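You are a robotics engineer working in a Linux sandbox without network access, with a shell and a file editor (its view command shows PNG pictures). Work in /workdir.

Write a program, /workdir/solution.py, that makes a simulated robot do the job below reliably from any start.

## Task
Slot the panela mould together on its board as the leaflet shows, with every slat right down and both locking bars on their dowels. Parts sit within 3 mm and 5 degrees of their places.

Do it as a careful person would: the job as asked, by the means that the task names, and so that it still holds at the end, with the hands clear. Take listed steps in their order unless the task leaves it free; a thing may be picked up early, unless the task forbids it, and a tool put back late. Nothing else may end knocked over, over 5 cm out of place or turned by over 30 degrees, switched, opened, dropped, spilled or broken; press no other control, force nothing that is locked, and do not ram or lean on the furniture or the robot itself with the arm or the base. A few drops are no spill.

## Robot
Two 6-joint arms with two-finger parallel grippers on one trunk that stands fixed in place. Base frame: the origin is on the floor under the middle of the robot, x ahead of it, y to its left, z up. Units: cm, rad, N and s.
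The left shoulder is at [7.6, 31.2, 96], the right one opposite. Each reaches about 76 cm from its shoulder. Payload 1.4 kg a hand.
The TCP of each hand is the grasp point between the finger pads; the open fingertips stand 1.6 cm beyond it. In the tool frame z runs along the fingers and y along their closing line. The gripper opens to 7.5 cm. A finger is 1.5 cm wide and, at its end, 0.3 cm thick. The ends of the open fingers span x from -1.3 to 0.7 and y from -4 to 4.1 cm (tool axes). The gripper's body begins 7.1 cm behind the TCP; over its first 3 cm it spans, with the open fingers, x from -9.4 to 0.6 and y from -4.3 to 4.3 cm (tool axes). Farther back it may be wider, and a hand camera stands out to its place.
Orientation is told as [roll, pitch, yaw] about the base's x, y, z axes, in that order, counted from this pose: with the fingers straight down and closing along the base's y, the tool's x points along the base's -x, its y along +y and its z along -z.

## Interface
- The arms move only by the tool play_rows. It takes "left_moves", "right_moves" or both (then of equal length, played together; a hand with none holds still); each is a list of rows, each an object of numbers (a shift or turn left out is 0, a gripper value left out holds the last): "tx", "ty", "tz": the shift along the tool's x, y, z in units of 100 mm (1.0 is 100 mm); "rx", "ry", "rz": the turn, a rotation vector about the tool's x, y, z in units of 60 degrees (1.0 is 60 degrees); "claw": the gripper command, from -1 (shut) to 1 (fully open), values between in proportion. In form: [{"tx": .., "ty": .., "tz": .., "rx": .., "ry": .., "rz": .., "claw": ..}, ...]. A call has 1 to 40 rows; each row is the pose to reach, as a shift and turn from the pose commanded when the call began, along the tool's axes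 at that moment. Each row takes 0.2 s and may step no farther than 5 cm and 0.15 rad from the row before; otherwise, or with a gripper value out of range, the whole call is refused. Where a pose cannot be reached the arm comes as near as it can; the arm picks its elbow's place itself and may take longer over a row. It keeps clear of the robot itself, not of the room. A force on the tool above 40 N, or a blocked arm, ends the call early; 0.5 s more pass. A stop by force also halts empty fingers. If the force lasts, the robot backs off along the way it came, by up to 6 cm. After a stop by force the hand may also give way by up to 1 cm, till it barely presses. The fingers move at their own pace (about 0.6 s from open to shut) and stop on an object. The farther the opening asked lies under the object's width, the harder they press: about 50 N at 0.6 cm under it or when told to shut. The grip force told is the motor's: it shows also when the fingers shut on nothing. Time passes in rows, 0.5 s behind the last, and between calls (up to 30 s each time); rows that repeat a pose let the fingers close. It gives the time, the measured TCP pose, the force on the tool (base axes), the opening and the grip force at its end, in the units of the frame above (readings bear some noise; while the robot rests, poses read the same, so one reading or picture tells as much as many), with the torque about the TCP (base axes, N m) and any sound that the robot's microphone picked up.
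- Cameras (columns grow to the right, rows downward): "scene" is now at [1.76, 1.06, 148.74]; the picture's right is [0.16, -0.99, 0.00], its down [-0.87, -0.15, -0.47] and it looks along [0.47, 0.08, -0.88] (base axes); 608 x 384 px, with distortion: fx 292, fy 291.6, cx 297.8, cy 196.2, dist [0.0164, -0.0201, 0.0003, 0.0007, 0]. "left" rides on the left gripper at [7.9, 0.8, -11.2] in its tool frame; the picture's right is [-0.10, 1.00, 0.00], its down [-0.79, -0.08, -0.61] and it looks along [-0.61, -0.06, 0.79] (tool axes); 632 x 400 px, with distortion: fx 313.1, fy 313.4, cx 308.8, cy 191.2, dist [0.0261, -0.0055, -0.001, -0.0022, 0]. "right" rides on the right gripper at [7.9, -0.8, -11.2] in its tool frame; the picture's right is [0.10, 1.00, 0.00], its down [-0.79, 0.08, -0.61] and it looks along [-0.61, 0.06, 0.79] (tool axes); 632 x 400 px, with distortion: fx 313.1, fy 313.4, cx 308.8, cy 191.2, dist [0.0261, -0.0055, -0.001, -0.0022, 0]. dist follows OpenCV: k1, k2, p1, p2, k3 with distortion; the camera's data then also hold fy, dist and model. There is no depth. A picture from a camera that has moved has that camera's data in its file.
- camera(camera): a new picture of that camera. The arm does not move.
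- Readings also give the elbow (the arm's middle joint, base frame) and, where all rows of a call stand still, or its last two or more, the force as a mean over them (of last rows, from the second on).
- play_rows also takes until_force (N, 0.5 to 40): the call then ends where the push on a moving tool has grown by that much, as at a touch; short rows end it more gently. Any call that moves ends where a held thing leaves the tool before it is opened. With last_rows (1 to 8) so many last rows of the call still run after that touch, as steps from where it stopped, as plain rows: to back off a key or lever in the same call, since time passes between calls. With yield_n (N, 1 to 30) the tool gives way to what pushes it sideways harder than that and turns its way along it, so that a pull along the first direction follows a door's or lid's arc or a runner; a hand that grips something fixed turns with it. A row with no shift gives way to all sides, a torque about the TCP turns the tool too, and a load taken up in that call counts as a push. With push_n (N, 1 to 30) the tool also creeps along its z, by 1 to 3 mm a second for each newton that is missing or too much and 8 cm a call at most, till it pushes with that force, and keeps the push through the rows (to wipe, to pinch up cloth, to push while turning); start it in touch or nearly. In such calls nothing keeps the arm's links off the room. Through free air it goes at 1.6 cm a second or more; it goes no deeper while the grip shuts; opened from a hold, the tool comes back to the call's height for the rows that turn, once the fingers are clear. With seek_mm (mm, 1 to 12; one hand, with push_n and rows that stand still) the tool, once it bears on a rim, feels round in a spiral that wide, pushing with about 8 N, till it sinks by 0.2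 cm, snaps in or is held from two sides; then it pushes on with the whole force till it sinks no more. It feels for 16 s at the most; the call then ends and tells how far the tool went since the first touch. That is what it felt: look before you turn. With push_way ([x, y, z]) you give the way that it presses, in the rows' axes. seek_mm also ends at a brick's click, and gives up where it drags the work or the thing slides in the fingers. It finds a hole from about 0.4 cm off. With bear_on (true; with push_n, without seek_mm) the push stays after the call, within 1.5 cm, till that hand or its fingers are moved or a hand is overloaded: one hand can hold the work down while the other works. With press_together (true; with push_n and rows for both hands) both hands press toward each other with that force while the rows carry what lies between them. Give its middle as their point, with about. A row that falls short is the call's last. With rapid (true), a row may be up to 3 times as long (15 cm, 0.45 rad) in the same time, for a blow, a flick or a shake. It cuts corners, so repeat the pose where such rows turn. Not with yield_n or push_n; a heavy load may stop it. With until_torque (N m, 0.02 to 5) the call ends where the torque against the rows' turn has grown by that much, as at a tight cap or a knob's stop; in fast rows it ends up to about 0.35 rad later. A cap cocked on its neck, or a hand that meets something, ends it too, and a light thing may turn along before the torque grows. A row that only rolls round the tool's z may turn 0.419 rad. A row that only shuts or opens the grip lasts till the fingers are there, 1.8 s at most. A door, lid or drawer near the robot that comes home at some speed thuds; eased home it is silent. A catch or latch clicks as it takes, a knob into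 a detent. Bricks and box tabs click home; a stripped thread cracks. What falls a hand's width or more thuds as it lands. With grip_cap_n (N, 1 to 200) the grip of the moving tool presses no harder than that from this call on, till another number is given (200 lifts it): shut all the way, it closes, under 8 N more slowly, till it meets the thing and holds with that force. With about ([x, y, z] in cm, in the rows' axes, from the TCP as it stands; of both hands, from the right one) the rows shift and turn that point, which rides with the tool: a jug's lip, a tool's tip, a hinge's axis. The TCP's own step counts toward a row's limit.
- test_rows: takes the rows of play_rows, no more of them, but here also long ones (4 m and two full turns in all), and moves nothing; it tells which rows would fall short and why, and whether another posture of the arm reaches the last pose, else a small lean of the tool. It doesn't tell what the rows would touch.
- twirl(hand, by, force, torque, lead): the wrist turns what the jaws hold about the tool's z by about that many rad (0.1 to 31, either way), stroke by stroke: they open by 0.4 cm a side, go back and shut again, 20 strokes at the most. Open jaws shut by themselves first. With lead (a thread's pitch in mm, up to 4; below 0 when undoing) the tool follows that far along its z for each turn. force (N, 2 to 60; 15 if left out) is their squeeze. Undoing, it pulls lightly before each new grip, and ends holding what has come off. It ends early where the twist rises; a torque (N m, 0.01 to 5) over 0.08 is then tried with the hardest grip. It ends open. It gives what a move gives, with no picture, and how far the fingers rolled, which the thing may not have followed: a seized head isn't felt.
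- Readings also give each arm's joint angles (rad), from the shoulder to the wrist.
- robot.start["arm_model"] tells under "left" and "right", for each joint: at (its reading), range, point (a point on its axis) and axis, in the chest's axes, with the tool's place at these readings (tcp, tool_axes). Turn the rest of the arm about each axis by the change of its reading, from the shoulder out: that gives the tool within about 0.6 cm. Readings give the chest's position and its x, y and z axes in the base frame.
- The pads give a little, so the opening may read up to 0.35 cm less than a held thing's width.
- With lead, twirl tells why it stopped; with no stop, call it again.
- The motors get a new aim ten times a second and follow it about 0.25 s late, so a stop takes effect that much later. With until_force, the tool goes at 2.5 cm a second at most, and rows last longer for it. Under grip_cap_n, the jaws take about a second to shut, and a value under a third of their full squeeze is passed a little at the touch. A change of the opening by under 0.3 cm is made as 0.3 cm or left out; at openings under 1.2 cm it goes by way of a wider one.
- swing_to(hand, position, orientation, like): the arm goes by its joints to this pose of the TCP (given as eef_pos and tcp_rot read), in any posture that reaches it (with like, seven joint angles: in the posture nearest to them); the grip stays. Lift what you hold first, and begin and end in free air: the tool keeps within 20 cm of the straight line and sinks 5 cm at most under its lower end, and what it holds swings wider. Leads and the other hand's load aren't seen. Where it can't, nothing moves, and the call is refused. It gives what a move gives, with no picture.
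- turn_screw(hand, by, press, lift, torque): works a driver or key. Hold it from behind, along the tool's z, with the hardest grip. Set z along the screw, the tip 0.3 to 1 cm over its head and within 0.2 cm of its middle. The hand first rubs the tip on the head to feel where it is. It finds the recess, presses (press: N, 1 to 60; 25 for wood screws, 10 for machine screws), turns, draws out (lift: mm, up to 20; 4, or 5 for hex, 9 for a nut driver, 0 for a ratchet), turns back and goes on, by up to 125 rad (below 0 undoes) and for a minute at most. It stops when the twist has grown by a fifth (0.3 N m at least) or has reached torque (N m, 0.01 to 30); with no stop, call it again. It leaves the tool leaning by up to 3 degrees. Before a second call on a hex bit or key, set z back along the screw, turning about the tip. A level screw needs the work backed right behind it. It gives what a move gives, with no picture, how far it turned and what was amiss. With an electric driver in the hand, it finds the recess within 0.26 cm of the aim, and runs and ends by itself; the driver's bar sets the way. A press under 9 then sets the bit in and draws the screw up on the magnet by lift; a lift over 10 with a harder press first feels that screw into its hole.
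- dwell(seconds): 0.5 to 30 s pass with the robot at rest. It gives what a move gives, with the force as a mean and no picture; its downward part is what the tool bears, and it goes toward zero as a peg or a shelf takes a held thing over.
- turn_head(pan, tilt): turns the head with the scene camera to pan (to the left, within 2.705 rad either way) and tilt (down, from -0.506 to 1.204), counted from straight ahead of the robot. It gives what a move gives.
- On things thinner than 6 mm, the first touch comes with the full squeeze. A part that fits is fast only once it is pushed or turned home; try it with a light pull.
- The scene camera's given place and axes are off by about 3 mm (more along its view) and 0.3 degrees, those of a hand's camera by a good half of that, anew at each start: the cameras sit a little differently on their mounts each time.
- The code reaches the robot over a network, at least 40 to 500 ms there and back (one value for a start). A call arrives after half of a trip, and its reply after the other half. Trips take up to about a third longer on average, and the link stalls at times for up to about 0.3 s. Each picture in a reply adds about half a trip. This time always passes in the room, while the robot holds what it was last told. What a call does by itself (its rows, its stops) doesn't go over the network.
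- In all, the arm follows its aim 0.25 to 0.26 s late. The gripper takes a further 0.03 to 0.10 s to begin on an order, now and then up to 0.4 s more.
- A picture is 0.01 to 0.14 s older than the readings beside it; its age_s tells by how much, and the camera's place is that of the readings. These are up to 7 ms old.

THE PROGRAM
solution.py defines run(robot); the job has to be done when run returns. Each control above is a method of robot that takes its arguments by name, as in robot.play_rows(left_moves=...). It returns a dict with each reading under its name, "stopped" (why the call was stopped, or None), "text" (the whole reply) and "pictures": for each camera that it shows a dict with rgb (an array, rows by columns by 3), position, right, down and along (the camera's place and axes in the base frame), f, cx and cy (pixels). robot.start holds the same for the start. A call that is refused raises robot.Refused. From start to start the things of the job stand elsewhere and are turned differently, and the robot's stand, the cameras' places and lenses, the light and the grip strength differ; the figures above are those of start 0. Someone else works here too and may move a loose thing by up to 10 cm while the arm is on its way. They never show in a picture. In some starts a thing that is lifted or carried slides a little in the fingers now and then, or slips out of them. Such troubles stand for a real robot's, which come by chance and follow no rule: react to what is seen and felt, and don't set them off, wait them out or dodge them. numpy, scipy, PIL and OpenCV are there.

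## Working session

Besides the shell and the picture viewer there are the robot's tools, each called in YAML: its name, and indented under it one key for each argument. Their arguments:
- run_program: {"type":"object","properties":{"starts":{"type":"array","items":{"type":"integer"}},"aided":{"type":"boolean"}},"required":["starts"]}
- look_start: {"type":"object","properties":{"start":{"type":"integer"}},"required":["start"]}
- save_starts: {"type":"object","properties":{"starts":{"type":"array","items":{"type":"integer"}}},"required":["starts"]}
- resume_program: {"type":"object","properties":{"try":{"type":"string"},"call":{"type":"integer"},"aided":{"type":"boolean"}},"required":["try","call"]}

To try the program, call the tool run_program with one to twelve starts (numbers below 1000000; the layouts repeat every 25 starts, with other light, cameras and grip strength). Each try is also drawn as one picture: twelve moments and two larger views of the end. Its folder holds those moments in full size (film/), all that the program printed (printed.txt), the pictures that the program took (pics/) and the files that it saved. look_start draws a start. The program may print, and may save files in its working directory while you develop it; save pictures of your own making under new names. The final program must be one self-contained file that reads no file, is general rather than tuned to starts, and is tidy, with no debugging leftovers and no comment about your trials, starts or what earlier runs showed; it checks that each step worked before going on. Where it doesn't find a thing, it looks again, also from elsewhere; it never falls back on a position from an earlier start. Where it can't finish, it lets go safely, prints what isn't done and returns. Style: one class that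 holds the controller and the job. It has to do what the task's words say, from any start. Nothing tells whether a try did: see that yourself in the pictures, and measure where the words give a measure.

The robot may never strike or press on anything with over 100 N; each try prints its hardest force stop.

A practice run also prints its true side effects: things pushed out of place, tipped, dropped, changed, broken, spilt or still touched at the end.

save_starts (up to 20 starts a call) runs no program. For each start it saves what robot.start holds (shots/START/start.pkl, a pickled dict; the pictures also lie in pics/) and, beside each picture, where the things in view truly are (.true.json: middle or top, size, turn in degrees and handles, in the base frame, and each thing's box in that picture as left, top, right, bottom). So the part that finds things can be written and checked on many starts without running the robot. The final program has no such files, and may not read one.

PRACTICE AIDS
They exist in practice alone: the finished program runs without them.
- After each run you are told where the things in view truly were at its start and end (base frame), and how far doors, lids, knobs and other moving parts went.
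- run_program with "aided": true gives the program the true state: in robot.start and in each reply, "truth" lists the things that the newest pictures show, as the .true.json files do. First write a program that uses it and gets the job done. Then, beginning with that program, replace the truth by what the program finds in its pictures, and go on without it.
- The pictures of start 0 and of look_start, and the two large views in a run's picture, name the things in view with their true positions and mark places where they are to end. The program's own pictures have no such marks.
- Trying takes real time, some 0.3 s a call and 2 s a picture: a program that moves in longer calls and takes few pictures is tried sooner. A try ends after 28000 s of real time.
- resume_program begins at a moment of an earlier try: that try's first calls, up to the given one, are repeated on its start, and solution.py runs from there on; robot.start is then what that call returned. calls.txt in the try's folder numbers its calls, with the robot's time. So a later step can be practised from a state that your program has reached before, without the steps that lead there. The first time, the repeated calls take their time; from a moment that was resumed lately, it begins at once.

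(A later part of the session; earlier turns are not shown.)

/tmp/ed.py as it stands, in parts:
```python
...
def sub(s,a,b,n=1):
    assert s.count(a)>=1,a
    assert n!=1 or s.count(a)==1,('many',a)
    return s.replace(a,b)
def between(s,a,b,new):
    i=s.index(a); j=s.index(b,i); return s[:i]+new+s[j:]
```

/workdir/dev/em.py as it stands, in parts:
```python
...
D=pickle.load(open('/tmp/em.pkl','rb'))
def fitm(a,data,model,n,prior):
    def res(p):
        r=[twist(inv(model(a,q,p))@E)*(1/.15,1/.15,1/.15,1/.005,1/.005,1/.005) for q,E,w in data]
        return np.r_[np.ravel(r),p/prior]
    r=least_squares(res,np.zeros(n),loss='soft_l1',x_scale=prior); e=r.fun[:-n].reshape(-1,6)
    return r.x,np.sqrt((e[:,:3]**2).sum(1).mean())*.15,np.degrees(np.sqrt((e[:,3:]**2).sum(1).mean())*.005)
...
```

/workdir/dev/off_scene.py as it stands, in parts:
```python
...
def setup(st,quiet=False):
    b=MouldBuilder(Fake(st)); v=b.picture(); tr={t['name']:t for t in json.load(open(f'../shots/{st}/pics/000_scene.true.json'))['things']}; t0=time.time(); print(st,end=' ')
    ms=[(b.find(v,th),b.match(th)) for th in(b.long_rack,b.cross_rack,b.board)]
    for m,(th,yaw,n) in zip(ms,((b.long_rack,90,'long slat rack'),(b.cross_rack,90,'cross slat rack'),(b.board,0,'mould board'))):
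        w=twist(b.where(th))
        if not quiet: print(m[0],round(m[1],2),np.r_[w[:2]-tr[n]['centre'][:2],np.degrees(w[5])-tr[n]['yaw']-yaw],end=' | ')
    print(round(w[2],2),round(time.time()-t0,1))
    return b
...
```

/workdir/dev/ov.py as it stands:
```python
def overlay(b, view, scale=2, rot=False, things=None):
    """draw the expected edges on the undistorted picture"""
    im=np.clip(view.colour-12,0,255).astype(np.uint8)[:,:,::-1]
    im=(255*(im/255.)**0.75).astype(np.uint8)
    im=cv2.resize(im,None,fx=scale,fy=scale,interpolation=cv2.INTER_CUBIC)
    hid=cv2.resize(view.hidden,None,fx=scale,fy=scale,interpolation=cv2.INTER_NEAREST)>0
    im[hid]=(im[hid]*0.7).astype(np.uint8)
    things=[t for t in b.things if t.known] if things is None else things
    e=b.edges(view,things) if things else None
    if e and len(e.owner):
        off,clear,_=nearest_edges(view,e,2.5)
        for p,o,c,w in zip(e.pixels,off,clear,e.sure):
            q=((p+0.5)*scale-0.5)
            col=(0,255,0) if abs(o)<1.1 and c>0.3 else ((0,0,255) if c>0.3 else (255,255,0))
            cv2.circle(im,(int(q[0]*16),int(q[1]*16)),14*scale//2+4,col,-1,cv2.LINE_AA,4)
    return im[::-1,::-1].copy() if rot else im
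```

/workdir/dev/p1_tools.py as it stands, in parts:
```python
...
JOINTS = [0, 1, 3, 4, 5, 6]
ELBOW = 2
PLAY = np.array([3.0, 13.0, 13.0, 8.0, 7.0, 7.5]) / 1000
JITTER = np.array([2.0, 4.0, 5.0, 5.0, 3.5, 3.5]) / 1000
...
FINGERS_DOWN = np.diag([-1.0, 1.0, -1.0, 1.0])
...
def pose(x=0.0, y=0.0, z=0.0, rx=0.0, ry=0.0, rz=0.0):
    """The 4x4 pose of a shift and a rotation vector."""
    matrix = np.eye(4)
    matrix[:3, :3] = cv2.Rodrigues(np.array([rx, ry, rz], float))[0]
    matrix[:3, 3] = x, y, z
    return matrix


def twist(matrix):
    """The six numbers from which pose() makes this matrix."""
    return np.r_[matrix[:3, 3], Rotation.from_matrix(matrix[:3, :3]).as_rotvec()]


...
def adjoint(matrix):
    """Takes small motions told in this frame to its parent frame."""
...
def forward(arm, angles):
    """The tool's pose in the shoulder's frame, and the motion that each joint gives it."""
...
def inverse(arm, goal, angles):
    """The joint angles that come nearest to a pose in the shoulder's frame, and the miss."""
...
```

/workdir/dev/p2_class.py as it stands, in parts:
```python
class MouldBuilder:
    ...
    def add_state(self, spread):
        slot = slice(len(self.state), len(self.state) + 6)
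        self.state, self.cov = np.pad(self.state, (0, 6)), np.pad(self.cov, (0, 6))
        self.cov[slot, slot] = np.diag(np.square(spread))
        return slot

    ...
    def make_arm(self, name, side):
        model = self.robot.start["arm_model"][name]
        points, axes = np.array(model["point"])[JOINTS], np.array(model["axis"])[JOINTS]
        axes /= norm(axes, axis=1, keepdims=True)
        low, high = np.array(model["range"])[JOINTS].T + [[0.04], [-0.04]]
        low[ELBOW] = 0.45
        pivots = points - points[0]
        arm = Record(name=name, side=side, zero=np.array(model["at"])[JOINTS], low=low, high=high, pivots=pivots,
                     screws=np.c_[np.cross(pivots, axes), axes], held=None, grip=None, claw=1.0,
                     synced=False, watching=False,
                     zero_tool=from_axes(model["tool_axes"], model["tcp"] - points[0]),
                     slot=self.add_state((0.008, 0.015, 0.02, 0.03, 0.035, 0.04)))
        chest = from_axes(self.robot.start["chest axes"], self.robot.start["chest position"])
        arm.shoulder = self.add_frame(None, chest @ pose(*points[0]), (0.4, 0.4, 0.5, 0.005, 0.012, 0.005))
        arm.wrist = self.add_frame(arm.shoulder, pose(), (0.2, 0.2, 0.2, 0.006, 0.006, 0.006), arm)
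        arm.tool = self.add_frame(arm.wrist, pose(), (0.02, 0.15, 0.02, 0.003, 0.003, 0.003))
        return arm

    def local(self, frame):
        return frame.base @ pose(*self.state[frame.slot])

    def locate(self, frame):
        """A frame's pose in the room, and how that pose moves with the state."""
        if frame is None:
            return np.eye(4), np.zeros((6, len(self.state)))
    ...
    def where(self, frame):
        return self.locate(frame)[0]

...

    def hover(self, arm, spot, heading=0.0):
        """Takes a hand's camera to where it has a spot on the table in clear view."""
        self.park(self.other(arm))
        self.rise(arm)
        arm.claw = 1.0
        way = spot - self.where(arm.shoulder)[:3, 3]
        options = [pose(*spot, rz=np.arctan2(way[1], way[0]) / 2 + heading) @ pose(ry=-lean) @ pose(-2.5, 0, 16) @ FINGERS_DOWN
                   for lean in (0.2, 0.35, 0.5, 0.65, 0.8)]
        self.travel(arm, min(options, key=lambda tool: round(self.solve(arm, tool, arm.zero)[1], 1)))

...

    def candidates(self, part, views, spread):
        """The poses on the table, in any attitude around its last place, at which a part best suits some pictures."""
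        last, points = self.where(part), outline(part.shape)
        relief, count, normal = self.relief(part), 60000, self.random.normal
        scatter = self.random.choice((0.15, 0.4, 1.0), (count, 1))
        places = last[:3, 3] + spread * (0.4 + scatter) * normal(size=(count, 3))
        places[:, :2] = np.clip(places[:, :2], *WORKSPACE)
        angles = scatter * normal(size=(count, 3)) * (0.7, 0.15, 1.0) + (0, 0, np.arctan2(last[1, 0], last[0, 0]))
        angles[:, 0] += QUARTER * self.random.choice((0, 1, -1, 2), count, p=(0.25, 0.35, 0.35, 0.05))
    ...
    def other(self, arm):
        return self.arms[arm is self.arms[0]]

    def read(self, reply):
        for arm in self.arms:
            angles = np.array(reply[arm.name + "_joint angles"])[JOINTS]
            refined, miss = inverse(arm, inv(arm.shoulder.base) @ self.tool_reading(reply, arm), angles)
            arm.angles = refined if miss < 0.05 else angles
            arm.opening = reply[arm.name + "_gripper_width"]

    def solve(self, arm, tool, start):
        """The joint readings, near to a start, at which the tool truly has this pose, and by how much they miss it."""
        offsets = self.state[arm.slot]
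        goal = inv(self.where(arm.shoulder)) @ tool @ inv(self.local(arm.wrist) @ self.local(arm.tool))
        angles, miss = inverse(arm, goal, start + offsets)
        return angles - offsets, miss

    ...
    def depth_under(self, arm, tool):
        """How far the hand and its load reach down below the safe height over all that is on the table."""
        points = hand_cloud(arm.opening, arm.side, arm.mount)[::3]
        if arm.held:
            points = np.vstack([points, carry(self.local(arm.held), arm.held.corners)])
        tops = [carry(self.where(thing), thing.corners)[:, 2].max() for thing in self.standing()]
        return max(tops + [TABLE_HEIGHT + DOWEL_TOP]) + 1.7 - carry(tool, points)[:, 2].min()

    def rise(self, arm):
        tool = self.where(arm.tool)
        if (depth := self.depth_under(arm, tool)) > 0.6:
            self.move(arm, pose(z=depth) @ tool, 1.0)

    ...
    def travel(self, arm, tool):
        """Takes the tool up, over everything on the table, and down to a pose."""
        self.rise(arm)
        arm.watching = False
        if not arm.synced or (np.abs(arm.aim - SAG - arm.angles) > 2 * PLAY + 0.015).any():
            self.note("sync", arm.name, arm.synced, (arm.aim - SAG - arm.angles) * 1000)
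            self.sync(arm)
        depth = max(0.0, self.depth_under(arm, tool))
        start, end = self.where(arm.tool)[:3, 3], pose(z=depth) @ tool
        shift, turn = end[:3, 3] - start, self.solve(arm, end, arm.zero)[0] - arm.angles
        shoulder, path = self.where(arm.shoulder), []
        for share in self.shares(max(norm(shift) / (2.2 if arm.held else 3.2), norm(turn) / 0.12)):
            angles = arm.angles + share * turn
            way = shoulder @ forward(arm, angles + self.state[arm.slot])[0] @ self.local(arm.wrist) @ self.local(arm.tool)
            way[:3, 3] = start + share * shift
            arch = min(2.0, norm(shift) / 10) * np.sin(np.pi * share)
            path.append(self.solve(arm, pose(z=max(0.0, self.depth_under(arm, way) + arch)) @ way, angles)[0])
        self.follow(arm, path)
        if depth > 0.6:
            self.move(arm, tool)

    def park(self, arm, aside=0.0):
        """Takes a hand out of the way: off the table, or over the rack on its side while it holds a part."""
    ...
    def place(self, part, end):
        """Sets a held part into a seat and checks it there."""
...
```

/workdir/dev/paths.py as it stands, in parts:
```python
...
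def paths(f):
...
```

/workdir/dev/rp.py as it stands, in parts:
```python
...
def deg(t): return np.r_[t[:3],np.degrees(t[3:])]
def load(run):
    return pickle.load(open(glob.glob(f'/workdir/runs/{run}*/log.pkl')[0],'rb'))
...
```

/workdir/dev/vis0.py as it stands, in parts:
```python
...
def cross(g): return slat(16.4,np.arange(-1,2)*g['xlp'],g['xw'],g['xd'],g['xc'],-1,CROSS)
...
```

```bash
cd /workdir/dev; cat hooks.py; cat em.py; cat paths.py; cat stat.py; cat /tmp/ed.py; cat /tmp/c2.py; ls /workdir /workdir/*/ | head -80
```

```text
# ================= development hooks =================
import pickle, time, traceback, sys
np.set_printoptions(precision=2, suppress=True, linewidth=220)
class Spy:
    def __init__(s, robot):
        s.r=robot; s.start=robot.start; s.Refused=robot.Refused; s.n=0; s.truth=robot.start.get('truth'); s.last=robot.start; s.calls=[]; s.seen={}; s.pic=None; s.events=[]
    def __getattr__(s,k):
        f=getattr(s.r,k)
        def g(**kw):
            s.n+=1
            try: r=f(**kw)
            except s.Refused as e:
                s.n-=1; print(f'   #{s.n} REFUSED',k,e); s.events.append(f'#{s.n}refused'); raise
            if k=='camera': s.pic=r['pictures'][kw['camera']]; s.truth=r.get('truth')
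            else: s.last=r
            s.calls.append((s.n,k,kw,{a:b for a,b in r.items() if a not in('pictures',)}))
            for t in r.get('truth') or []:
                if 'rack' in t['name'] or 'board' in t['name']:
                    o=s.seen.get(t['name']); c=np.r_[t['centre'][:2],t['yaw']/10]
                    if o is None or norm(c-o)>0.35:
                        s.seen[t['name']]=c
                        if o is not None: print(f'   #{s.n} MOVED',t['name'],o,c); s.events.append(f'#{s.n}moved {t["name"]} {norm(c-o):.1f}')
            if r.get('stopped'): print(f'   #{s.n} STOPPED',r['stopped'])
            return r
        return g
def deg(t): return np.r_[t[:3],np.degrees(t[3:])]
TRUE={'board':'mould board','long rack':'long slat rack','cross rack':'cross slat rack'}
class Dev(MouldBuilder):
    def __init__(s,robot):
        s.snaps=[]; s.tag=''
        super().__init__(Spy(robot))
    def snapshot(s):
        return pickle.dumps({k:v for k,v in s.__dict__.items() if k not in('robot','snaps','palettes')})
    def true_of(s,th):
        c=[t for t in (s.robot.truth or []) if t['name']==TRUE.get(th.name,th.name)]
        w=s.where(th)[:3,3]
        return min(c,key=lambda t:norm(np.array(t['centre'])[:2]-w[:2])) if c else None
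    def close_snap(s):
        if s.snaps and 'after' not in s.snaps[-1]:
            sn=s.snaps[-1]; sn['after']=s.snapshot()
            if VERBOSE: print(f'  [{len(s.snaps)-1}] #{sn["n"]} t={sn["t"]:.0f} {(sn["arm"] or "head")[0]} {sn["where"][0]}<{sn["where"][1]}',' '.join(f'{t.name[0]}{t.name.split()[-1][0]}{t.found/(t.shown+2):.2f}/{t.shown:.0f}' for t in s.things if t.shown>3 and t.known),f'cpu{time.process_time()-sn["cpu"]:.1f}')
    def picture(s,arm=None):
        s.close_snap()
        view=super().picture(arm)
        p=dict(s.robot.pic); p['rgb']=cv2.imencode('.png',p['rgb'])[1]
        f=sys._getframe(1); names=[]
        while f and len(names)<4:
            if f.f_code.co_name not in names[-1:]: names.append(f.f_code.co_name)
            f=f.f_back
        s.snaps.append(dict(n=s.robot.n,before=s.snapshot(),pic=p,hidden=np.packbits(view.hidden),arm=arm and arm.name,truth=s.robot.truth,where=names,t=s.robot.last['t'],cpu=time.process_time()))
        return view
    def play(s,arm,aims):
        s.close_snap(); return super().play(arm,aims)
    def settle(s,arm,focus,goal,weights,tolerance,tries):
        n=s.robot.n; e0=s.deviation(arm,focus,goal); r=super().settle(arm,focus,goal,weights,tolerance,tries)
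        if VERBOSE>1: print(f'     settle #{n}+{s.robot.n-n}',deg(e0),'->',deg(s.deviation(arm,focus,goal)),r)
        return r
    def watch(s,arm,spot):
        super().watch(arm,spot)
        if not arm.watching: print("   no lookout"); s.robot.events.append(f"#{s.robot.n}nolookout")
    def note(s,tag,part=None,*args):
        if tag in('pressed','released','over'):
            seat,place=args
            rel=deg(twist(inv(s.where(seat.fixture)@place)@s.where(part))); tb,tp=s.true_of(seat.fixture),s.true_of(part); tr=''
            if tb and tp:
                B=pose(*tb['centre'][:2],tb['foot_top_z'][0],rz=np.radians(tb['yaw']+(0 if seat.fixture is s.board else 90))); tr=carry(inv(B@place),tp['centre']); tr=f"true {tr} yaw {tp['yaw']-tb['yaw']} tilt {tp['tilt']}"
            print(f'   {tag} #{s.robot.n}',rel,f'm{s.match(part):.2f}/{part.shown:.0f}',tr)
        elif tag=='plan':
            p=args[0]; e=p.end
            print(f'== #{s.robot.n} t={s.robot.last["t"]:.0f} {part.name} by {p.arm.name} to {e.seat.fixture.name}',deg(twist(e.place))[[0,1,5]],'grip',deg(twist(p.grip.tool@FINGERS_DOWN)),f'cost {p.cost:.2f}', 'HANDOVER' if p.meeting is not None else '')
        elif tag=='setback': s.robot.events.append(f'#{s.robot.n}:{str(part)[:45]}')
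        elif tag=='hunt':
            t=s.true_of(part); w=s.where(part)
            print(f'   hunt #{s.robot.n}',part.name,np.array(args),w[:3,3],np.degrees(Rotation.from_matrix(w[:3,:3]).as_euler('xyz')),t and (t['centre'],t['yaw'],t['tilt']))
        else:
            print(f'   {tag} #{s.robot.n}',getattr(part,'name',part),*[round(a,2) if isinstance(a,float) else a for a in args])
            if tag in("mismatch","absent"): s.robot.events.append(f'#{s.robot.n}{tag}')
def run(robot):
    d=DEV[-1](robot)
    t0=time.time()
    try: d.run()
    except Exception: traceback.print_exc(file=sys.stdout); d.robot.events.append('CRASH '+traceback.format_exc()[-200:])
    d.close_snap()
    print(' '*4000); print('real',round(time.time()-t0),'t',round(d.robot.last['t']),'calls',d.robot.n,'pics',len(d.snaps),'seated',[sum(s.part is not None for s in l.seats) for l in d.layers],'; '.join(d.robot.events)[:700])
    pickle.dump(dict(snaps=d.snaps,calls=d.robot.calls,start={k:v for k,v in robot.start.items()},end=d.snapshot()),open('log.pkl','wb'))
DEV=[Dev]
exec(open('/workdir/dev/rp.py').read())
import os
from scipy.optimize import least_squares
TRUE={'board':'mould board','long rack':'long slat rack','cross rack':'cross slat rack'}
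def gather(f):
    L=pickle.load(open(f,'rb')); out={'left':[],'right':[]}
    for sn in L['snaps']:
        if not sn['arm'] or sn['where'][0]!='sight': continue
        b=thaw(sn['after']); a=next(x for x in b.arms if x.name==sn['arm'])
        fx=max((b.board,b.long_rack,b.cross_rack),key=lambda t:sum(m.found for m in b.family(t)))
        t=[t for t in sn['truth'] or [] if t['name']==TRUE[fx.name]]
        if not t or b.match(fx)<0.75: continue
        t=t[0]; B=pose(*t['centre'][:2],74.5,rz=np.radians(t['yaw']+(0 if fx is b.board else 90)))
        if (B[:3,0]@b.where(fx)[:3,0])<0: B=B@pose(rz=np.pi)
        out[a.name].append((a.angles.copy(),B@inv(b.where(fx))@b.where(a.wrist),a.watching))
    b=thaw(L['end']); return {a.name:(a,out[a.name]) for a in b.arms}
if not os.path.exists('/tmp/em.pkl'): pickle.dump({f.split('/')[3]:gather(f) for f in sorted(glob.glob('/workdir/runs/01[01]*/log.pkl')+glob.glob('/workdir/runs/009_start[89]/log.pkl'))},open('/tmp/em.pkl','wb'))
D=pickle.load(open('/tmp/em.pkl','rb'))
def fitm(a,data,model,n,prior):
    def res(p):
        r=[twist(inv(model(a,q,p))@E)*(1/.15,1/.15,1/.15,1/.005,1/.005,1/.005) for q,E,w in data]
        return np.r_[np.ravel(r),p/prior]
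    r=least_squares(res,np.zeros(n),loss='soft_l1',x_scale=prior); e=r.fun[:-n].reshape(-1,6)
    return r.x,np.sqrt((e[:,:3]**2).sum(1).mean())*.15,np.degrees(np.sqrt((e[:,3:]**2).sum(1).mean())*.005)
W=[.2]*3+[.005]*3
def mA(a,q,p): return a.shoulder.base@forward(a,q+p[:6])[0]@pose(*p[6:12])
def mD(a,q,p): return a.shoulder.base@pose(*p[12:15])@forward(a,q+p[:6])[0]@pose(*p[6:12])
def mC(a,q,p):
    T=forward(a,q)[0]; E=forward(a,q+p[:6])[0]; E[:3,3]=T[:3,3]+p[12]*(E-T)[:3,3]+p[13:16]; return a.shoulder.base@E@pose(*p[6:12])
if __name__=='__main__':
  for run in sys.argv[1:]:
    for nm,(a,data) in D[run].items():
        data=data[::max(1,len(data)//28)]; print(run,nm,len(data))
        for name,m,pr in(('A',mA,[.2]*6+W),('D',mD,[.2]*6+W+[3]*3),('C',mC,[.2]*6+W+[2]+[3]*3)):
            p,ep,er=fitm(a,data,m,len(pr),np.array(pr)); print('  ',name,f'{ep:.2f}cm {er:.2f}deg',(p[:6]*1000).round(0),p[12:])
exec(open('/workdir/dev/rp.py').read())
def paths(f):
    L=pickle.load(open(f,'rb')); b=thaw(L['end']); b.read(L['start']); aims={}; out=[]
    for n,k,kw,r in L['calls']:
        if k=='camera': continue
        b.read(r)
        for a in b.arms:
            if k=='swing_to' and kw['hand']==a.name:
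                T=pose(*kw['position'],*Rotation.from_euler('xyz',kw['orientation']).as_rotvec())@FINGERS_DOWN
                aims[a.name]=inverse(a,inv(a.shoulder.base)@T,a.angles)[0]
            rows=kw.get(a.name+'_moves')
            if rows and a.name in aims:
                T0=forward(a,aims[a.name])[0]; P=[aims[a.name]]; lo=a.low; a.low=a.low-0.2; hi=a.high; a.high=a.high+0.2
                for row in rows: P.append(inverse(a,T0@pose(*np.array([row[q] for q in ROW_KEYS])*ROW_UNITS),P[-1])[0])
                a.low=lo; a.high=hi
                aims[a.name]=P[-1]; out.append((f.split('/')[3],n,a.name,np.array(P),a.angles.copy(),r['stopped'],r[a.name+'_ft_force'],r[a.name+'_torque']))
                if r['stopped']: del aims[a.name]
    return out
if __name__=='__main__':
    A=sum((paths(f) for f in sorted(glob.glob('/workdir/runs/01[01]*/log.pkl'))),[]); pickle.dump(A,open('/tmp/paths.pkl','wb'))
    for x in A:
        if x[5] and 'force' in x[5]: print(x[:3],x[4]); print(x[3][6:20:2])
    S=sorted(((np.abs(np.diff(x[3][:,2]))/np.sin(x[3][1:,2]/2)).max(),x[3][:,2].min(),x[3][0,2],x[3][-1,2],x[0],x[1],bool(x[5])) for x in A)
    for s in S[-10:]: print(np.array(s[:4]),s[4:])
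    print('J4 short:')
    for x in A:
        d=x[3][-1]-x[4]
        if not x[5] and abs(d[3])>0.055 and len(x[3])>6: print(x[:3],x[3][-1],d*1000,x[6],x[7])
import sys,re,glob,numpy as np
np.set_printoptions(precision=2,suppress=True,linewidth=200)
rows={}
for f in sorted(sum((glob.glob(f'/workdir/runs/{r}*/printed.txt') for r in sys.argv[1:]),[])):
    name=None; lines=open(f).read().split('\n')
    for k,l in enumerate(lines):
        if l.startswith('=='): name=l.split()[3]
        m=re.match(r'\s+over #(\d+) \[(.*?)\] m.*true \[\[(.*?)\]\] yaw (\S+) tilt (\d+)',l)
        if m:
            e=np.array(m[2].split(),float); t=np.array(m[3].split(),float); blocked='blocked' in lines[k+1]
            rows.setdefault(name,[]).append(np.r_[e[:2],t[:2],int(m[5]),blocked])
            if blocked: print(f.split('/')[3],name,l[:130].strip(),'|',lines[k+1].strip(),'|',next(x for x in lines[k:] if 'pressed' in x)[11:52])
for n,r in rows.items():
    r=np.array(r); print(n,len(r),'est rms',np.sqrt((r[:,:2]**2).mean(0)),'true rms',np.sqrt((r[:,2:5]**2).mean(0)),'max',np.abs(r[:,2:5]).max(0),'blocked',r[:,5].sum())
import re
def sub(s,a,b,n=1):
    assert s.count(a)>=1,a
    assert n!=1 or s.count(a)==1,('many',a)
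    return s.replace(a,b)
def between(s,a,b,new):
    i=s.index(a); j=s.index(b,i); return s[:i]+new+s[j:]
exec(open('/workdir/dev/rp.py').read())
L=load(sys.argv[1]); a=sys.argv[2]; b=thaw(L['end']); arm=b.arms[a=='right']; print('low',arm.low,'high',arm.high)
for n,k,kw,r in L['calls']:
    if any(int(x.split('-')[0])<=n<=int(x.split('-')[1]) for x in sys.argv[3:]) and k!='camera':
        rows=kw.get(a+'_moves')
        print(n,k,len(rows or []),np.array([rows[-1][q] for q in ROW_KEYS])*ROW_UNITS if rows else kw if k=='swing_to' else '','t',r['t'],r[a+'_eef_pos'],r[a+'_tcp_rot'],'F',r[a+'_ft_force'],r[a+'_gripper_width'],'q',r[a+'_joint angles'])
        if r['stopped'] or k=='swing_to': print('    ',r['text'][:330].replace('\n',' | '))
/workdir:
dev
pics
runs
shots
solution.py
start0

/workdir/dev/:
an2.py
an3.py
an4.py
b1.pkl
b2.pkl
base.py
bench.py
best.npy
bundle.py
cams1.pkl
claw.py
col.py
crop.py
drop.py
e1.py
e2.py
em.py
fit1.py
fit2.py
fr.py
held.py
hooks.py
hu.py
kin.py
mk.sh
mont.py
mount.pkl
moved.py
off_scene.py
off_scene2.py
ov.py
p1_tools.py
p2_class.py
paths.py
plans.py
rp.py
stat.py
t1.py
tri.py
v1_class.py
v1_tools.py
v2_class.py
v2_tools.py
v3_class.py
v3_tools.py
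vis0.py

/workdir/pics/:
a.png
b.png
c.png
d.png
o.png
scenes0.png
scenes1.png

/workdir/runs/:
002_start1
003_start0
004_start0
004_start2
004_start4
005_start0
006_start1
006_start2
006_start3
006_start4
006_start5
006_start6
007_start1
007_start2
```

```bash
cd /workdir/dev; cat > /tmp/em2.py <<'E'
exec(open('/workdir/dev/em.py').read().split("if __name__")[0])
rows=[]
for run in D:
    for nm,(a,data) in D[run].items():
        data=data[::max(1,len(data)//30)]
        pr=np.array([.2]*6+W+[3]*3)
        p,ep,er=fitm(a,data,mD,len(pr),pr)
        # camera position error against nominal
        e=np.array([ (E@pose(*-p[6:9]))[:3,3]-(a.shoulder.base@forward(a,q)[0])[:3,3] for q,E,w in data if not w])
        print(run,nm[0],len(data),f'{ep:.2f} {er:.2f}',(p[:6]*1000).round(0),p[12:],'tcp err mean',e.mean(0),'sd',e.std(0),flush=True)
        rows.append((nm,a,p))
pickle.dump(rows,open('/tmp/em2.pkl','wb'))
E
time python3 /tmp/em2.py
```

```text
009_start8 l 53 0.16 0.39 [  7.  -7.  10.   9.  38. -37.] [ 0.38 -0.46 -0.31] tcp err mean [ 0.1  -0.01 -0.3 ] sd [0.15 0.25 0.11]
009_start8 r 53 0.23 0.38 [ 6.  7.  6. 49. 35. 11.] [1.24 0.11 0.12] tcp err mean [ 0.14 -0.61 -0.64] sd [0.29 0.53 0.22]
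009_start9 l 32 0.20 0.27 [ -7.  -5.  -3. -56. -20.  29.] [-1.5   0.2  -0.09] tcp err mean [-0.11 -0.2   0.39] sd [0.14 0.36 0.22]
009_start9 r 58 0.22 0.30 [-10.  18. -13.  68. -20. -11.] [ 1.08 -0.24 -0.22] tcp err mean [ 0.09 -1.16 -1.23] sd [0.26 0.5  0.35]
010_start11 l 37 0.19 0.54 [ -6.   8. -11. -42.  -0. -40.] [-1.42 -0.37  0.22] tcp err mean [-0.28 -0.23  0.44] sd [0.19 0.26 0.22]
010_start11 r 33 0.32 0.48 [-19.   8.  -6.  60. -36. -96.] [ 1.28  0.13 -0.13] tcp err mean [ 0.38 -0.85 -0.79] sd [0.26 0.55 0.41]
010_start16 l 31 0.22 0.46 [  4.  -9.   9.  43.  11. -52.] [ 1.15 -0.16 -0.62] tcp err mean [ 0.06  0.16 -0.67] sd [0.16 0.49 0.3 ]
010_start16 r 56 0.23 0.56 [-18.  11.   5. -22. -26.  18.] [-0.52 -0.11  0.61] tcp err mean [-0.1  -0.39  0.03] sd [0.16 0.18 0.28]
010_start17 l 39 0.15 0.34 [-0. -6. -0. 13.  5. 26.] [ 0.27  0.11 -0.38] tcp err mean [ 0.11  0.14 -0.14] sd [0.06 0.17 0.09]
010_start17 r 34 0.20 0.29 [-12.   6.   6. -11. -20. -62.] [-0.13  0.16  0.33] tcp err mean [ 0.07 -0.27 -0.13] sd [0.2  0.18 0.2 ]
010_start18 l 31 0.26 0.46 [ -6.  -2.  10.  52. -24.   0.] [ 1.36  0.41 -0.19] tcp err mean [ 0.03  0.63 -0.75] sd [0.17 0.6  0.39]
010_start18 r 57 0.20 0.27 [-19.  14. -18.  72. -19. -32.] [ 0.85  0.25 -0.39] tcp err mean [ 0.06 -0.91 -1.07] sd [0.27 0.52 0.34]
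011_start0 l 35 0.14 0.34 [  9. -10.  23.   8.  49.  16.] [ 0.76 -0.34  0.05] tcp err mean [ 0.13  0.11 -0.19] sd [0.14 0.27 0.11]
011_start0 r 32 0.15 0.25 [  0.   6.   0. -37.  23. -50.] [-0.96  0.4   0.39] tcp err mean [-0.06  0.28  0.29] sd [0.14 0.13 0.13]
011_start19 l 37 1.20 1.75 [ -8. -24.  -9. 132. -32. -38.] [ 2.39  0.18 -2.33] tcp err mean [-0.01  0.68 -1.64] sd [0.38 0.94 0.44]
011_start19 r 34 0.15 0.27 [-11.  12.   2. -20. -14.   1.] [-0.43 -0.08  0.52] tcp err mean [-0.01 -0.25 -0.06] sd [0.1  0.11 0.16]
011_start3 l 33 0.37 1.54 [-1. 12. -5. 27. 13. 14.] [ 0.57 -0.06  0.34] tcp err mean [-0.    0.24 -0.31] sd [0.37 0.33 0.26]
011_start3 r 57 0.22 0.43 [-12.  27. -12. -47.   1.  51.] [-1.52  0.01  0.91] tcp err mean [-0.35  0.1   0.23] sd [0.12 0.19 0.22]
011_start4 l 35 0.18 0.31 [ -7.   4.   3.   7.  -9. -70.] [ 0.29 -0.27  0.05] tcp err mean [ 0.07  0.24 -0.29] sd [0.18 0.27 0.17]
011_start4 r 31 0.19 0.35 [-6. 17. -3.  0. 12. 10.] [-0.14  0.11  0.51] tcp err mean [-0.02 -0.35 -0.31] sd [0.11 0.15 0.16]
real	0m29.642s
user	0m29.764s
sys	0m0.036s
```

```bash
cd /workdir/dev; cat > /tmp/em3.py <<'E'
exec(open('/workdir/dev/rp.py').read())
rows=pickle.load(open('/tmp/em2.pkl','rb'))
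def res(x,y,z,lean,show=False):
    out=[]
    for nm,a,p in rows:
        T=inv(a.shoulder.base)@pose(x,a.side*y,z)@pose(ry=-lean)@FINGERS_DOWN
        q,m=inverse(a,T,a.zero)
        t,s=forward(a,q)
        V=s[:3]+np.cross(s[3:].T,t[:3,3]).T
        out.append(p[12:]+V@p[:6])
    out=np.array(out)
    if show: print(out, q)
    return np.sqrt((out**2).mean(0))
R=sorted((norm(r:=res(*g)),g,r) for g in product((25,35,45,55),(0,15,30,45),(78,86,97),(0,0.3,0.6)))
for r in R[:8]: print(r)
res(*R[0][1],True)
print(res(25,47,97,0)); print(np.sqrt((np.array([p for _,_,p in rows])**2).mean(0))*1000)
a=rows[0][1]; print(a.zero,a.low,a.high)
E
time python3 /tmp/em3.py
```

```text
(np.float64(0.35058240164251314), (35, 30, 86, 0), array([0.18, 0.16, 0.26]))
(np.float64(0.35186210189365347), (35, 30, 97, 0), array([0.18, 0.16, 0.26]))
(np.float64(0.35802454562782315), (45, 30, 86, 0), array([0.2 , 0.22, 0.2 ]))
(np.float64(0.3656416913386068), (45, 30, 97, 0), array([0.21, 0.22, 0.2 ]))
(np.float64(0.38125650198), (35, 30, 78, 0), array([0.23, 0.16, 0.26]))
(np.float64(0.3875729766450564), (45, 30, 78, 0), array([0.24, 0.22, 0.21]))
(np.float64(0.4132631831110174), (25, 30, 86, 0), array([0.18, 0.14, 0.35]))
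(np.float64(0.4185378128871999), (25, 30, 97, 0), array([0.18, 0.14, 0.35]))
[[-0.12  0.13 -0.25]
 [-0.21 -0.24  0.04]
 [-0.   -0.06 -0.16]
 [-0.28 -0.24 -0.17]
 [-0.09 -0.    0.04]
 [-0.06 -0.25  0.03]
 [-0.11  0.13 -0.35]
 [-0.26 -0.11  0.13]
 [ 0.04  0.08 -0.15]
 [-0.14 -0.12 -0.  ]
 [-0.21  0.19 -0.09]
 [-0.39 -0.11 -0.12]
 [-0.13  0.16 -0.07]
 [-0.13 -0.2   0.06]
 [-0.24  0.06 -0.94]
 [-0.12 -0.16  0.08]
 [-0.02  0.12  0.23]
 [-0.24 -0.13  0.21]
 [-0.02  0.09 -0.06]
 [-0.22 -0.23  0.1 ]] [ 0.    0.33  1.92  0.88  1.57 -0.  ]
[0.26 0.63 0.33]
[  10.02   12.46    9.58   49.21   23.99   41.14  141.16  157.61  294.97    3.08    2.84    0.3  1075.6   243.22  652.22]
[-0.57  0.09  1.79  1.27  1.58 -0.56] [-2.54 -1.5   0.45 -1.5   0.07 -2.02] [2.98 2.02 3.01 1.5  3.07 2.02]
real	0m5.207s
user	0m5.357s
sys	0m0.046s
```

```bash
cd /workdir/dev; cat > /tmp/w1.py <<'E'
exec(open('/workdir/dev/em.py').read().split("if __name__")[0])
for run in D:
    for nm,(a,data) in D[run].items():
        W_=np.array([q for q,E,w in data if w]); N=np.array([q for q,E,w in data if not w])
        if len(W_): print(run,nm[0],'watch el',W_[:,2].min().round(2),W_[:,2].max().round(2),'J4',W_[:,3].min().round(2),W_[:,3].max().round(2),'J5',W_[:,4].min().round(2),W_[:,4].max().round(2),'J6',np.abs(W_[:,5]).max().round(2),'| work el',N[:,2].min().round(2),'J4',N[:,3].min().round(2),N[:,3].max().round(2))
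A=pickle.load(open('/tmp/paths.pkl','rb'))
P=[x for x in A if len(x[3])>8]
print(len(P),'paths; with elbow<0.6:',sum(x[3][:,2].min()<0.6 for x in P),'<0.5',sum(x[3][:,2].min()<0.5 for x in P),'J4>1.4',sum(x[3][:,3].max()>1.4 for x in P))
print('mid more stretched than ends:',[(x[0][4:],x[1],x[3][:,2].min().round(2),x[3][0,2].round(2),x[3][-1,2].round(2)) for x in P if x[3][:,2].min()<min(x[3][0,2],x[3][-1,2],0.8)-0.08])
E
time python3 /tmp/w1.py; cat plans.py; cat rp.py
```

```text
009_start8 l watch el 0.97 1.13 J4 1.14 1.48 J5 0.99 1.04 J6 1.6 | work el 0.69 J4 -0.04 1.48
009_start8 r watch el 0.47 1.6 J4 0.98 1.44 J5 0.99 1.08 J6 1.58 | work el 0.47 J4 -0.26 1.43
009_start9 l watch el 0.85 1.37 J4 1.25 1.53 J5 0.91 1.07 J6 1.76 | work el 0.63 J4 0.14 1.53
009_start9 r watch el 0.56 1.45 J4 0.89 1.39 J5 0.93 1.17 J6 1.36 | work el 0.56 J4 -0.24 1.39
010_start11 l watch el 0.45 1.01 J4 1.18 1.53 J5 0.87 1.1 J6 1.38 | work el 0.4 J4 -0.94 1.44
010_start11 r watch el 0.4 1.12 J4 0.83 1.37 J5 0.91 1.11 J6 1.38 | work el 0.69 J4 -0.54 1.37
010_start16 l watch el 0.67 1.15 J4 1.2 1.47 J5 0.86 1.04 J6 1.53 | work el 0.61 J4 -0.14 1.46
010_start16 r watch el 0.42 1.04 J4 0.81 1.28 J5 0.93 1.19 J6 1.28 | work el 0.42 J4 -0.23 1.26
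010_start17 l watch el 0.54 1.19 J4 1.2 1.51 J5 1.02 1.05 J6 1.48 | work el 0.55 J4 -0.11 1.48
010_start17 r watch el 0.45 1.15 J4 0.74 1.5 J5 0.93 1.17 J6 1.16 | work el 0.45 J4 0.12 1.31
010_start18 l watch el 0.73 0.79 J4 1.3 1.45 J5 0.91 1.07 J6 1.68 | work el 0.56 J4 -0.1 1.43
010_start18 r watch el 0.57 1.23 J4 0.97 1.42 J5 0.9 1.17 J6 1.51 | work el 0.6 J4 -0.24 1.42
011_start0 l watch el 0.92 1.03 J4 1.26 1.48 J5 0.97 0.99 J6 1.64 | work el 0.75 J4 -0.15 1.43
011_start0 r watch el 0.46 1.34 J4 0.94 1.53 J5 0.9 1.09 J6 1.32 | work el 0.47 J4 0.01 1.53
011_start19 l watch el 0.51 1.2 J4 1.12 1.34 J5 0.9 1.08 J6 1.5 | work el 0.51 J4 -0.23 1.33
011_start19 r watch el 0.48 1.04 J4 0.79 1.28 J5 0.91 1.26 J6 1.27 | work el 0.39 J4 -0.26 1.27
011_start3 l watch el 0.58 1.29 J4 1.15 1.47 J5 0.86 1.03 J6 1.61 | work el 0.6 J4 -0.3 1.48
011_start3 r watch el 0.45 1.13 J4 0.87 1.31 J5 0.89 1.08 J6 1.32 | work el 0.61 J4 -0.42 1.32
011_start4 l watch el 0.74 0.85 J4 1.35 1.48 J5 0.89 1.06 J6 1.62 | work el 0.74 J4 -0.09 1.48
011_start4 r watch el 0.61 1.28 J4 0.98 1.46 J5 0.86 1.14 J6 1.54 | work el 0.67 J4 -0.02 1.45
785 paths; with elbow<0.6: 72 <0.5 35 J4>1.4 70
mid more stretched than ends: [('start11', 434, np.float64(0.61), np.float64(1.2), np.float64(0.74)), ('start16', 102, np.float64(0.68), np.float64(0.82), np.float64(0.87)), ('start17', 322, np.float64(0.55), np.float64(0.63), np.float64(0.77)), ('start17', 385, np.float64(0.48), np.float64(0.7), np.float64(0.62)), ('start0', 421, np.float64(0.43), np.float64(0.55), np.float64(0.62)), ('start19', 176, np.float64(0.43), np.float64(0.68), np.float64(1.08)), ('start19', 358, np.float64(0.66), np.float64(0.78), np.float64(0.84)), ('start3', 58, np.float64(0.71), np.float64(0.84), np.float64(0.79)), ('start3', 81, np.float64(0.71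), np.float64(0.99), np.float64(0.8)), ('start4', 165, np.float64(0.7), np.float64(0.8), np.float64(0.85)), ('start4', 239, np.float64(0.66), np.float64(0.79), np.float64(0.81))]
exec(open('off_scene.py').read())
import io,contextlib
for st in map(int,sys.argv[1:]):
    with contextlib.redirect_stdout(io.StringIO()): b=setup(st,True)
    out=[]
    def carry_out(part,p,seat):
        out.append(f"{p.arm.name[0]}{'' if p.end.seat is seat else 'W' if p.end.seat.fixture is b.board else 'R'}{'H' if p.meeting is not None else ''}{p.cost:.1f}")
        b.assign(part,p.end.seat); b.attach(part,p.end.seat.fixture,p.end.place,np.zeros(6)); p.end.seat.waiting=p.end.seat is not seat
    b.carry_out=carry_out
    for _ in range(25):
        layer=next((l for l in b.layers if not all(s.part for s in l.seats)),None)
        if not layer: break
        try: b.advance(layer)
        except RuntimeError as e: out.append('FAIL '+str(e)); break
    print(st,deg(twist(b.where(b.board)))[[0,1,5]].round(0),[round(b.match(t),2) for t in (b.long_rack,b.cross_rack,b.board)],' '.join(out),flush=True)
"""offline replay helpers"""
import sys,pickle,json,time,glob
exec(open('/workdir/dev/p1_tools.py').read()+open('/workdir/dev/p2_class.py').read()+open('/workdir/dev/ov.py').read())
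np.set_printoptions(precision=2,suppress=True,linewidth=220)
def deg(t): return np.r_[t[:3],np.degrees(t[3:])]
def load(run):
    return pickle.load(open(glob.glob(f'/workdir/runs/{run}*/log.pkl')[0],'rb'))
def thaw(blob):
    b=MouldBuilder.__new__(MouldBuilder); b.__dict__.update(pickle.loads(blob)); b.parts=[p for l in b.layers for p in l.parts]; return b
PAL={n:np.zeros((9,np.prod(TINT_CELLS))) for n in('scene','left','right')}
def relearn(L,upto):
    for p in PAL.values(): p[:]=0
    for sn in L['snaps'][:upto]:
        if sn['where'][0] in('sight','survey','look'):
            b,v,arm=restore(sn,True); b.learn(v)
def restore(sn,after=False):
    b=thaw(sn['after' if after else 'before'])
    p=dict(sn['pic']); p['rgb']=cv2.imdecode(p['rgb'],1)
    v=prepare(p); v.hidden=np.unpackbits(sn['hidden']).reshape(v.hidden.shape)
    arm=next((a for a in b.arms if a.name==sn['arm']),None)
    v.frame,v.mount=(arm.wrist,arm.mount) if arm else (b.head,np.eye(4))
    b.palettes=PAL; v.palette=PAL[sn['arm'] or 'scene']
    return b,v,arm
def sheet(ims,cols,out='/workdir/pics/o.png'):
    h=max(i.shape[0] for i in ims); w=max(i.shape[1] for i in ims)
    ims=[np.pad(i,((0,h-i.shape[0]),(0,w-i.shape[1]),(0,0))) for i in ims]
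    while len(ims)%cols: ims.append(np.zeros_like(ims[0]))
    cv2.imwrite(out,np.vstack([np.hstack(ims[i:i+cols]) for i in range(0,len(ims),cols)]))
if sys.argv[0].endswith('rp.py'):
    # rp.py run scale cols idx[b|n]...   b: before the fit, n: no overlay
    L=load(sys.argv[1]); sc=float(sys.argv[2]); ims=[]
    for a in sys.argv[4:]:
        i=int(a.rstrip('bn')); b,v,arm=restore(L['snaps'][i],a[-1]!='b')
        im=overlay(b,v,2,arm is not None,[] if a[-1]=='n' else None)
        im=cv2.resize(im,None,fx=sc/2,fy=sc/2,interpolation=cv2.INTER_AREA)
        cv2.putText(im,f"{a} {L['snaps'][i]['where'][:2]}",(5,15),0,0.5,(0,255,255),1); ims.append(im)
    sheet(ims,int(sys.argv[3]))
real	0m0.461s
user	0m0.577s
sys	0m0.053s
```

```bash
cd /workdir/dev; cp p1_tools.py v4_tools.py; cp p2_class.py v4_class.py; cat > /tmp/e9.py <<'E'
exec(open('/tmp/ed.py').read())
s=open('p1_tools.py').read()
s=sub(s,"ELBOW = 2\n","ELBOW, WRIST = 2, 3\nFOLD = np.array([0.0, -0.5, 1.0, -0.5, 0.0, 0.0])  # draws the tool in without turning it\n")
open('p1_tools.py','w').write(s)
s=open('p2_class.py').read()
s=sub(s,"        low[ELBOW] = 0.45\n","        low[ELBOW], high[WRIST] = 0.45, 1.42\n")
s=sub(s,"slot=self.add_state((0.008, 0.015, 0.02, 0.03, 0.035, 0.04)))","slot=self.add_state((0.011, 0.016, 0.018, 0.052, 0.03, 0.045)))")
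s=sub(s,"(0.4, 0.4, 0.5, 0.005, 0.012, 0.005))\n","(0.35, 0.35, 0.4, 0.005, 0.012, 0.005))\n")
s=sub(s,"""0.003, 0.003, 0.003))
        return arm
""","""0.003, 0.003, 0.003))
        # The readings are truest in front of the shoulder: a shift of the arm cancels its joints' errors there.
        front = pose(30, 0, -8)
        screws = forward(arm, inverse(arm, front @ FINGERS_DOWN, arm.zero)[0])[1]
        link = np.eye(len(self.state))
        link[arm.shoulder.slot, arm.slot][:3] = -(adjoint(inv(front)) @ screws)[:3]
        self.cov = link @ self.cov @ link.T
        return arm
""")
s=between(s,"    def hover(self, arm","    def candidates(self",'''    def easiest(self, arm, tools):
        """The first of these poses of the tool, unless another keeps the elbow and the wrist farther from their stops."""
        costs = [0.02 * number + miss + max(0.0, 0.85 - angles[ELBOW]) + max(0.0, angles[WRIST] - 1.25)
                 for number, (angles, miss) in enumerate(self.solve(arm, tool, arm.zero) for tool in tools)]
        return tools[np.argmin(costs)]

    def hover(self, arm, spot, heading=0.0):
        """Takes a hand's camera to where it has a spot on the table in clear view."""
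        self.park(self.other(arm))
        self.rise(arm)
        arm.claw = 1.0
        x, y, _ = spot - self.where(arm.shoulder)[:3, 3]
        facing = pose(*spot, rz=np.arctan2(y, x) / 2 + heading)
        self.travel(arm, self.easiest(arm, [facing @ pose(ry=-lean) @ pose(-2.5, 0, 16) @ FINGERS_DOWN
                                            for lean in (0.2, 0.35, 0.5, 0.65, 0.8)]))

    def watch(self, arm, spot):
        """Sets a hand's camera to see a spot from that arm's side, clear of the other hand, if it reaches there."""
        tool = self.easiest(arm, [pose(*spot, rz=-arm.side * turn) @ pose(ry=-lean) @ pose(-8.5, 0, 23) @ FINGERS_DOWN
                                  for turn, lean in product((1.45, 1.3, 1.15), (0.55, 0.7))])
        if abs(tool[1, 3]) < 50 and self.solve(arm, tool, arm.zero)[1] < 0.5:
            self.rise(arm)
            arm.claw = 1.0
            self.travel(arm, tool)
            arm.watching = True

''')
s=sub(s,"""            path.append(self.solve(arm, pose(z=max(0.0, self.depth_under(arm, way) + arch)) @ way, angles)[0])
""","""            angles = self.solve(arm, pose(z=max(0.0, self.depth_under(arm, way) + arch)) @ way, angles)[0]
            path.append(angles + FOLD * max(0.0, bend - angles[ELBOW]))
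""")
s=sub(s,"""        shoulder, path = self.where(arm.shoulder), []
""","""        shoulder, bend, path = self.where(arm.shoulder), min(0.8, arm.angles[ELBOW] + min(0.0, turn[ELBOW])), []
""")
open('p2_class.py','w').write(s)
E
python3 /tmp/e9.py; cat off_scene.py; ls /workdir/shots
cat > /tmp/w2.py <<'E'
exec(open('off_scene.py').read())
import io,contextlib
for st in map(int,sys.argv[1:]):
    with contextlib.redirect_stdout(io.StringIO()): b=setup(st,True)
    out=[]
    for a in b.arms:
        rows=[]
        for seat in b.layers[0].seats+b.layers[1].seats+b.layers[2].seats:
            spot=(b.where(b.board)@seat.place@pose(z=2))[:3,3]
            opts=[(turn,lean) for turn,lean in product((1.45, 1.3, 1.15), (0.55, 0.7))]
            tools=[pose(*spot, rz=-a.side * turn) @ pose(ry=-lean) @ pose(-8.5, 0, 23) @ FINGERS_DOWN for turn,lean in opts]
            t=b.easiest(a,tools); k=[i for i,x in enumerate(tools) if x is t][0]; q,m=b.solve(a,t,a.zero); rows.append((k,q[2],q[3],m))
        rows=np.array(rows); out.append(f"{a.name[0]} {''.join(str(int(k)) for k in rows[:,0])} el{rows[:,1].min():.2f} J4 {rows[:,2].max():.2f} miss {rows[:,3].max():.1f}")
        rack=b.long_rack if a.side>0 else b.cross_rack
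        b.park=b.rise=lambda *a:None; b.travel=lambda arm,tool: out.append('hover '+str(b.solve(arm,tool,arm.zero)[0][2:4])+f'{np.degrees(np.arccos(-tool[2,2])):.0f}')
        b.hover(a,b.where(rack)[:3,3])
    print(st,deg(twist(b.where(b.board)))[[0,1,5]].round(0),' | '.join(out),flush=True)
E
time python3 /tmp/w2.py 0 1 2 3 4 5 6 7 8 9 10 11 12 13 14 15 16 17 18 19
```

```text
exec(open('rp.py').read())
class Fake:
    def __init__(s,st): s.start=pickle.load(open(f'../shots/{st}/start.pkl','rb'))
    def camera(s,camera): return s.start
def setup(st,quiet=False):
    b=MouldBuilder(Fake(st)); v=b.picture(); tr={t['name']:t for t in json.load(open(f'../shots/{st}/pics/000_scene.true.json'))['things']}; t0=time.time(); print(st,end=' ')
    ms=[(b.find(v,th),b.match(th)) for th in(b.long_rack,b.cross_rack,b.board)]
    for m,(th,yaw,n) in zip(ms,((b.long_rack,90,'long slat rack'),(b.cross_rack,90,'cross slat rack'),(b.board,0,'mould board'))):
        w=twist(b.where(th))
        if not quiet: print(m[0],round(m[1],2),np.r_[w[:2]-tr[n]['centre'][:2],np.degrees(w[5])-tr[n]['yaw']-yaw],end=' | ')
    print(round(w[2],2),round(time.time()-t0,1))
    return b
if sys.argv[0].endswith('off_scene.py'):
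  for st in [int(a) for a in sys.argv[1:] if a[0]!='-']:
    b=setup(st)
    if '-p' in sys.argv:
        def carry_out(part,p,seat):
            print('   ',part.name,p.arm.name,'->',p.end.seat.fixture.name,deg(twist(p.end.place))[[0,1,5]],'grip',deg(twist(p.grip.tool@FINGERS_DOWN))[[0,3,4,5]],f'cost {p.cost:.2f}','HAND' if p.meeting is not None else '','wait' if p.end.seat is not seat else '',round(time.time()-t0,1))
            b.assign(part,p.end.seat); b.attach(part,p.end.seat.fixture,p.end.place,np.zeros(6)); p.end.seat.waiting=p.end.seat is not seat
        b.carry_out=carry_out
        for _ in range(25):
            layer=next((l for l in b.layers if not all(s.part for s in l.seats)),None); t0=time.time()
            if not layer: break
            try: b.advance(layer)
            except RuntimeError as e: print('FAIL',e); break
0
1
10
11
12
13
14
15
16
17
18
19
2
3
4
5
6
7
8
9
0 [ 53.  10. -88.] l 4214421115 el1.11 J4 1.37 miss 0.0 | hover [1.24 1.03]11 | r 3001100123 el0.86 J4 1.26 miss 0.0 | hover [1.03 1.12]11
1 [ 50.   8. -80.] l 3104210015 el1.13 J4 1.29 miss 0.0 | hover [1.12 1.08]11 | r 1000000021 el1.02 J4 1.27 miss 0.0 | hover [1.58 0.9 ]11
2 [ 52.   8. -89.] l 3204321015 el1.07 J4 1.30 miss 0.0 | hover [1.43 0.96]11 | r 3001000121 el0.87 J4 1.24 miss 0.0 | hover [1.47 0.94]11
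3 [ 56.   8. -83.] l 4214322135 el0.88 J4 1.31 miss 0.0 | hover [1.2  1.05]11 | r 3101111233 el0.87 J4 1.23 miss 0.0 | hover [1.47 0.94]11
4 [ 55.   7. -90.] l 3204321115 el0.94 J4 1.30 miss 0.0 | hover [1.21 1.04]11 | r 3101111133 el0.96 J4 1.25 miss 0.0 | hover [1.16 1.06]11
5 [ 57.   9. -88.] l 5325432135 el0.89 J4 1.38 miss 0.0 | hover [1.19 1.05]11 | r 5103111233 el0.86 J4 1.20 miss 0.0 | hover [1.49 0.93]11
6 [ 56.   9. -87.] l 4325432125 el0.88 J4 1.38 miss 0.0 | hover [1.38 0.98]11 | r 3103111233 el0.84 J4 1.19 miss 0.0 | hover [1.6 0.9]11
7 [ 56.   8. -90.] l 4215422115 el0.89 J4 1.36 miss 0.0 | hover [1.19 1.05]11 | r 3103111233 el0.87 J4 1.17 miss 0.0 | hover [1.36 0.98]11
8 [ 52.   3. -92.] l 2002200004 el0.92 J4 1.26 miss 0.0 | hover [1.02 1.11]11 | r 1000000231 el0.85 J4 1.26 miss 0.0 | hover [1.34 0.98]11
9 [ 53.   9. -87.] l 3204321015 el1.03 J4 1.34 miss 0.0 | hover [1.03 1.12]11 | r 3001000121 el0.83 J4 1.23 miss 0.0 | hover [1.29 1.01]11
10 [ 57.  10. -89.] l 5325432135 el0.92 J4 1.42 miss 0.0 | hover [1.04 1.12]11 | r 5103111233 el0.82 J4 1.20 miss 0.0 | hover [1.22 1.05]11
11 [ 58.   8. -86.] l 5325432335 el0.91 J4 1.35 miss 0.0 | hover [1.36 0.98]11 | r 5303332333 el0.88 J4 1.24 miss 0.0 | hover [1.57 0.91]11
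12 [ 55.   8. -87.] l 4214321115 el0.96 J4 1.34 miss 0.0 | hover [1.39 0.98]11 | r 3101111133 el0.96 J4 1.26 miss 0.0 | hover [1.29 1.01]11
13 [ 56.   8. -90.] l 4215422115 el0.93 J4 1.36 miss 0.0 | hover [1.4  0.98]11 | r 3101111233 el0.81 J4 1.17 miss 0.0 | hover [1.24 1.04]11
14 [ 56.   9. -85.] l 4315432135 el0.92 J4 1.36 miss 0.0 | hover [0.91 1.17]11 | r 3101111233 el0.87 J4 1.20 miss 0.0 | hover [1.3  1.01]11
15 [ 53.   9. -86.] l 3214321115 el1.04 J4 1.35 miss 0.0 | hover [1.36 0.99]11 | r 3001100121 el0.93 J4 1.26 miss 0.0 | hover [1.57 0.92]11
16 [ 59.   9. -89.] l 5325433235 el0.85 J4 1.42 miss 0.0 | hover [1.3  1.01]11 | r 5303332335 el0.84 J4 1.24 miss 0.0 | hover [1.23 1.04]11
17 [ 57.   7. -92.] l 4214322115 el0.85 J4 1.32 miss 0.0 | hover [1.4  0.97]11 | r 5103111233 el0.85 J4 1.22 miss 0.0 | hover [1.17 1.06]11
18 [ 57.   8. -90.] l 4215422115 el0.85 J4 1.34 miss 0.0 | hover [1.23 1.03]11 | r 3103111233 el0.83 J4 1.19 miss 0.0 | hover [1.59 0.9 ]11
19 [ 58.   7. -91.] l 5325432235 el0.92 J4 1.38 miss 0.0 | hover [1.21 1.05]11 | r 5303332233 el0.81 J4 1.27 miss 0.0 | hover [1.43 0.97]11
real	2m31.092s
user	3m3.261s
sys	0m6.375s
```

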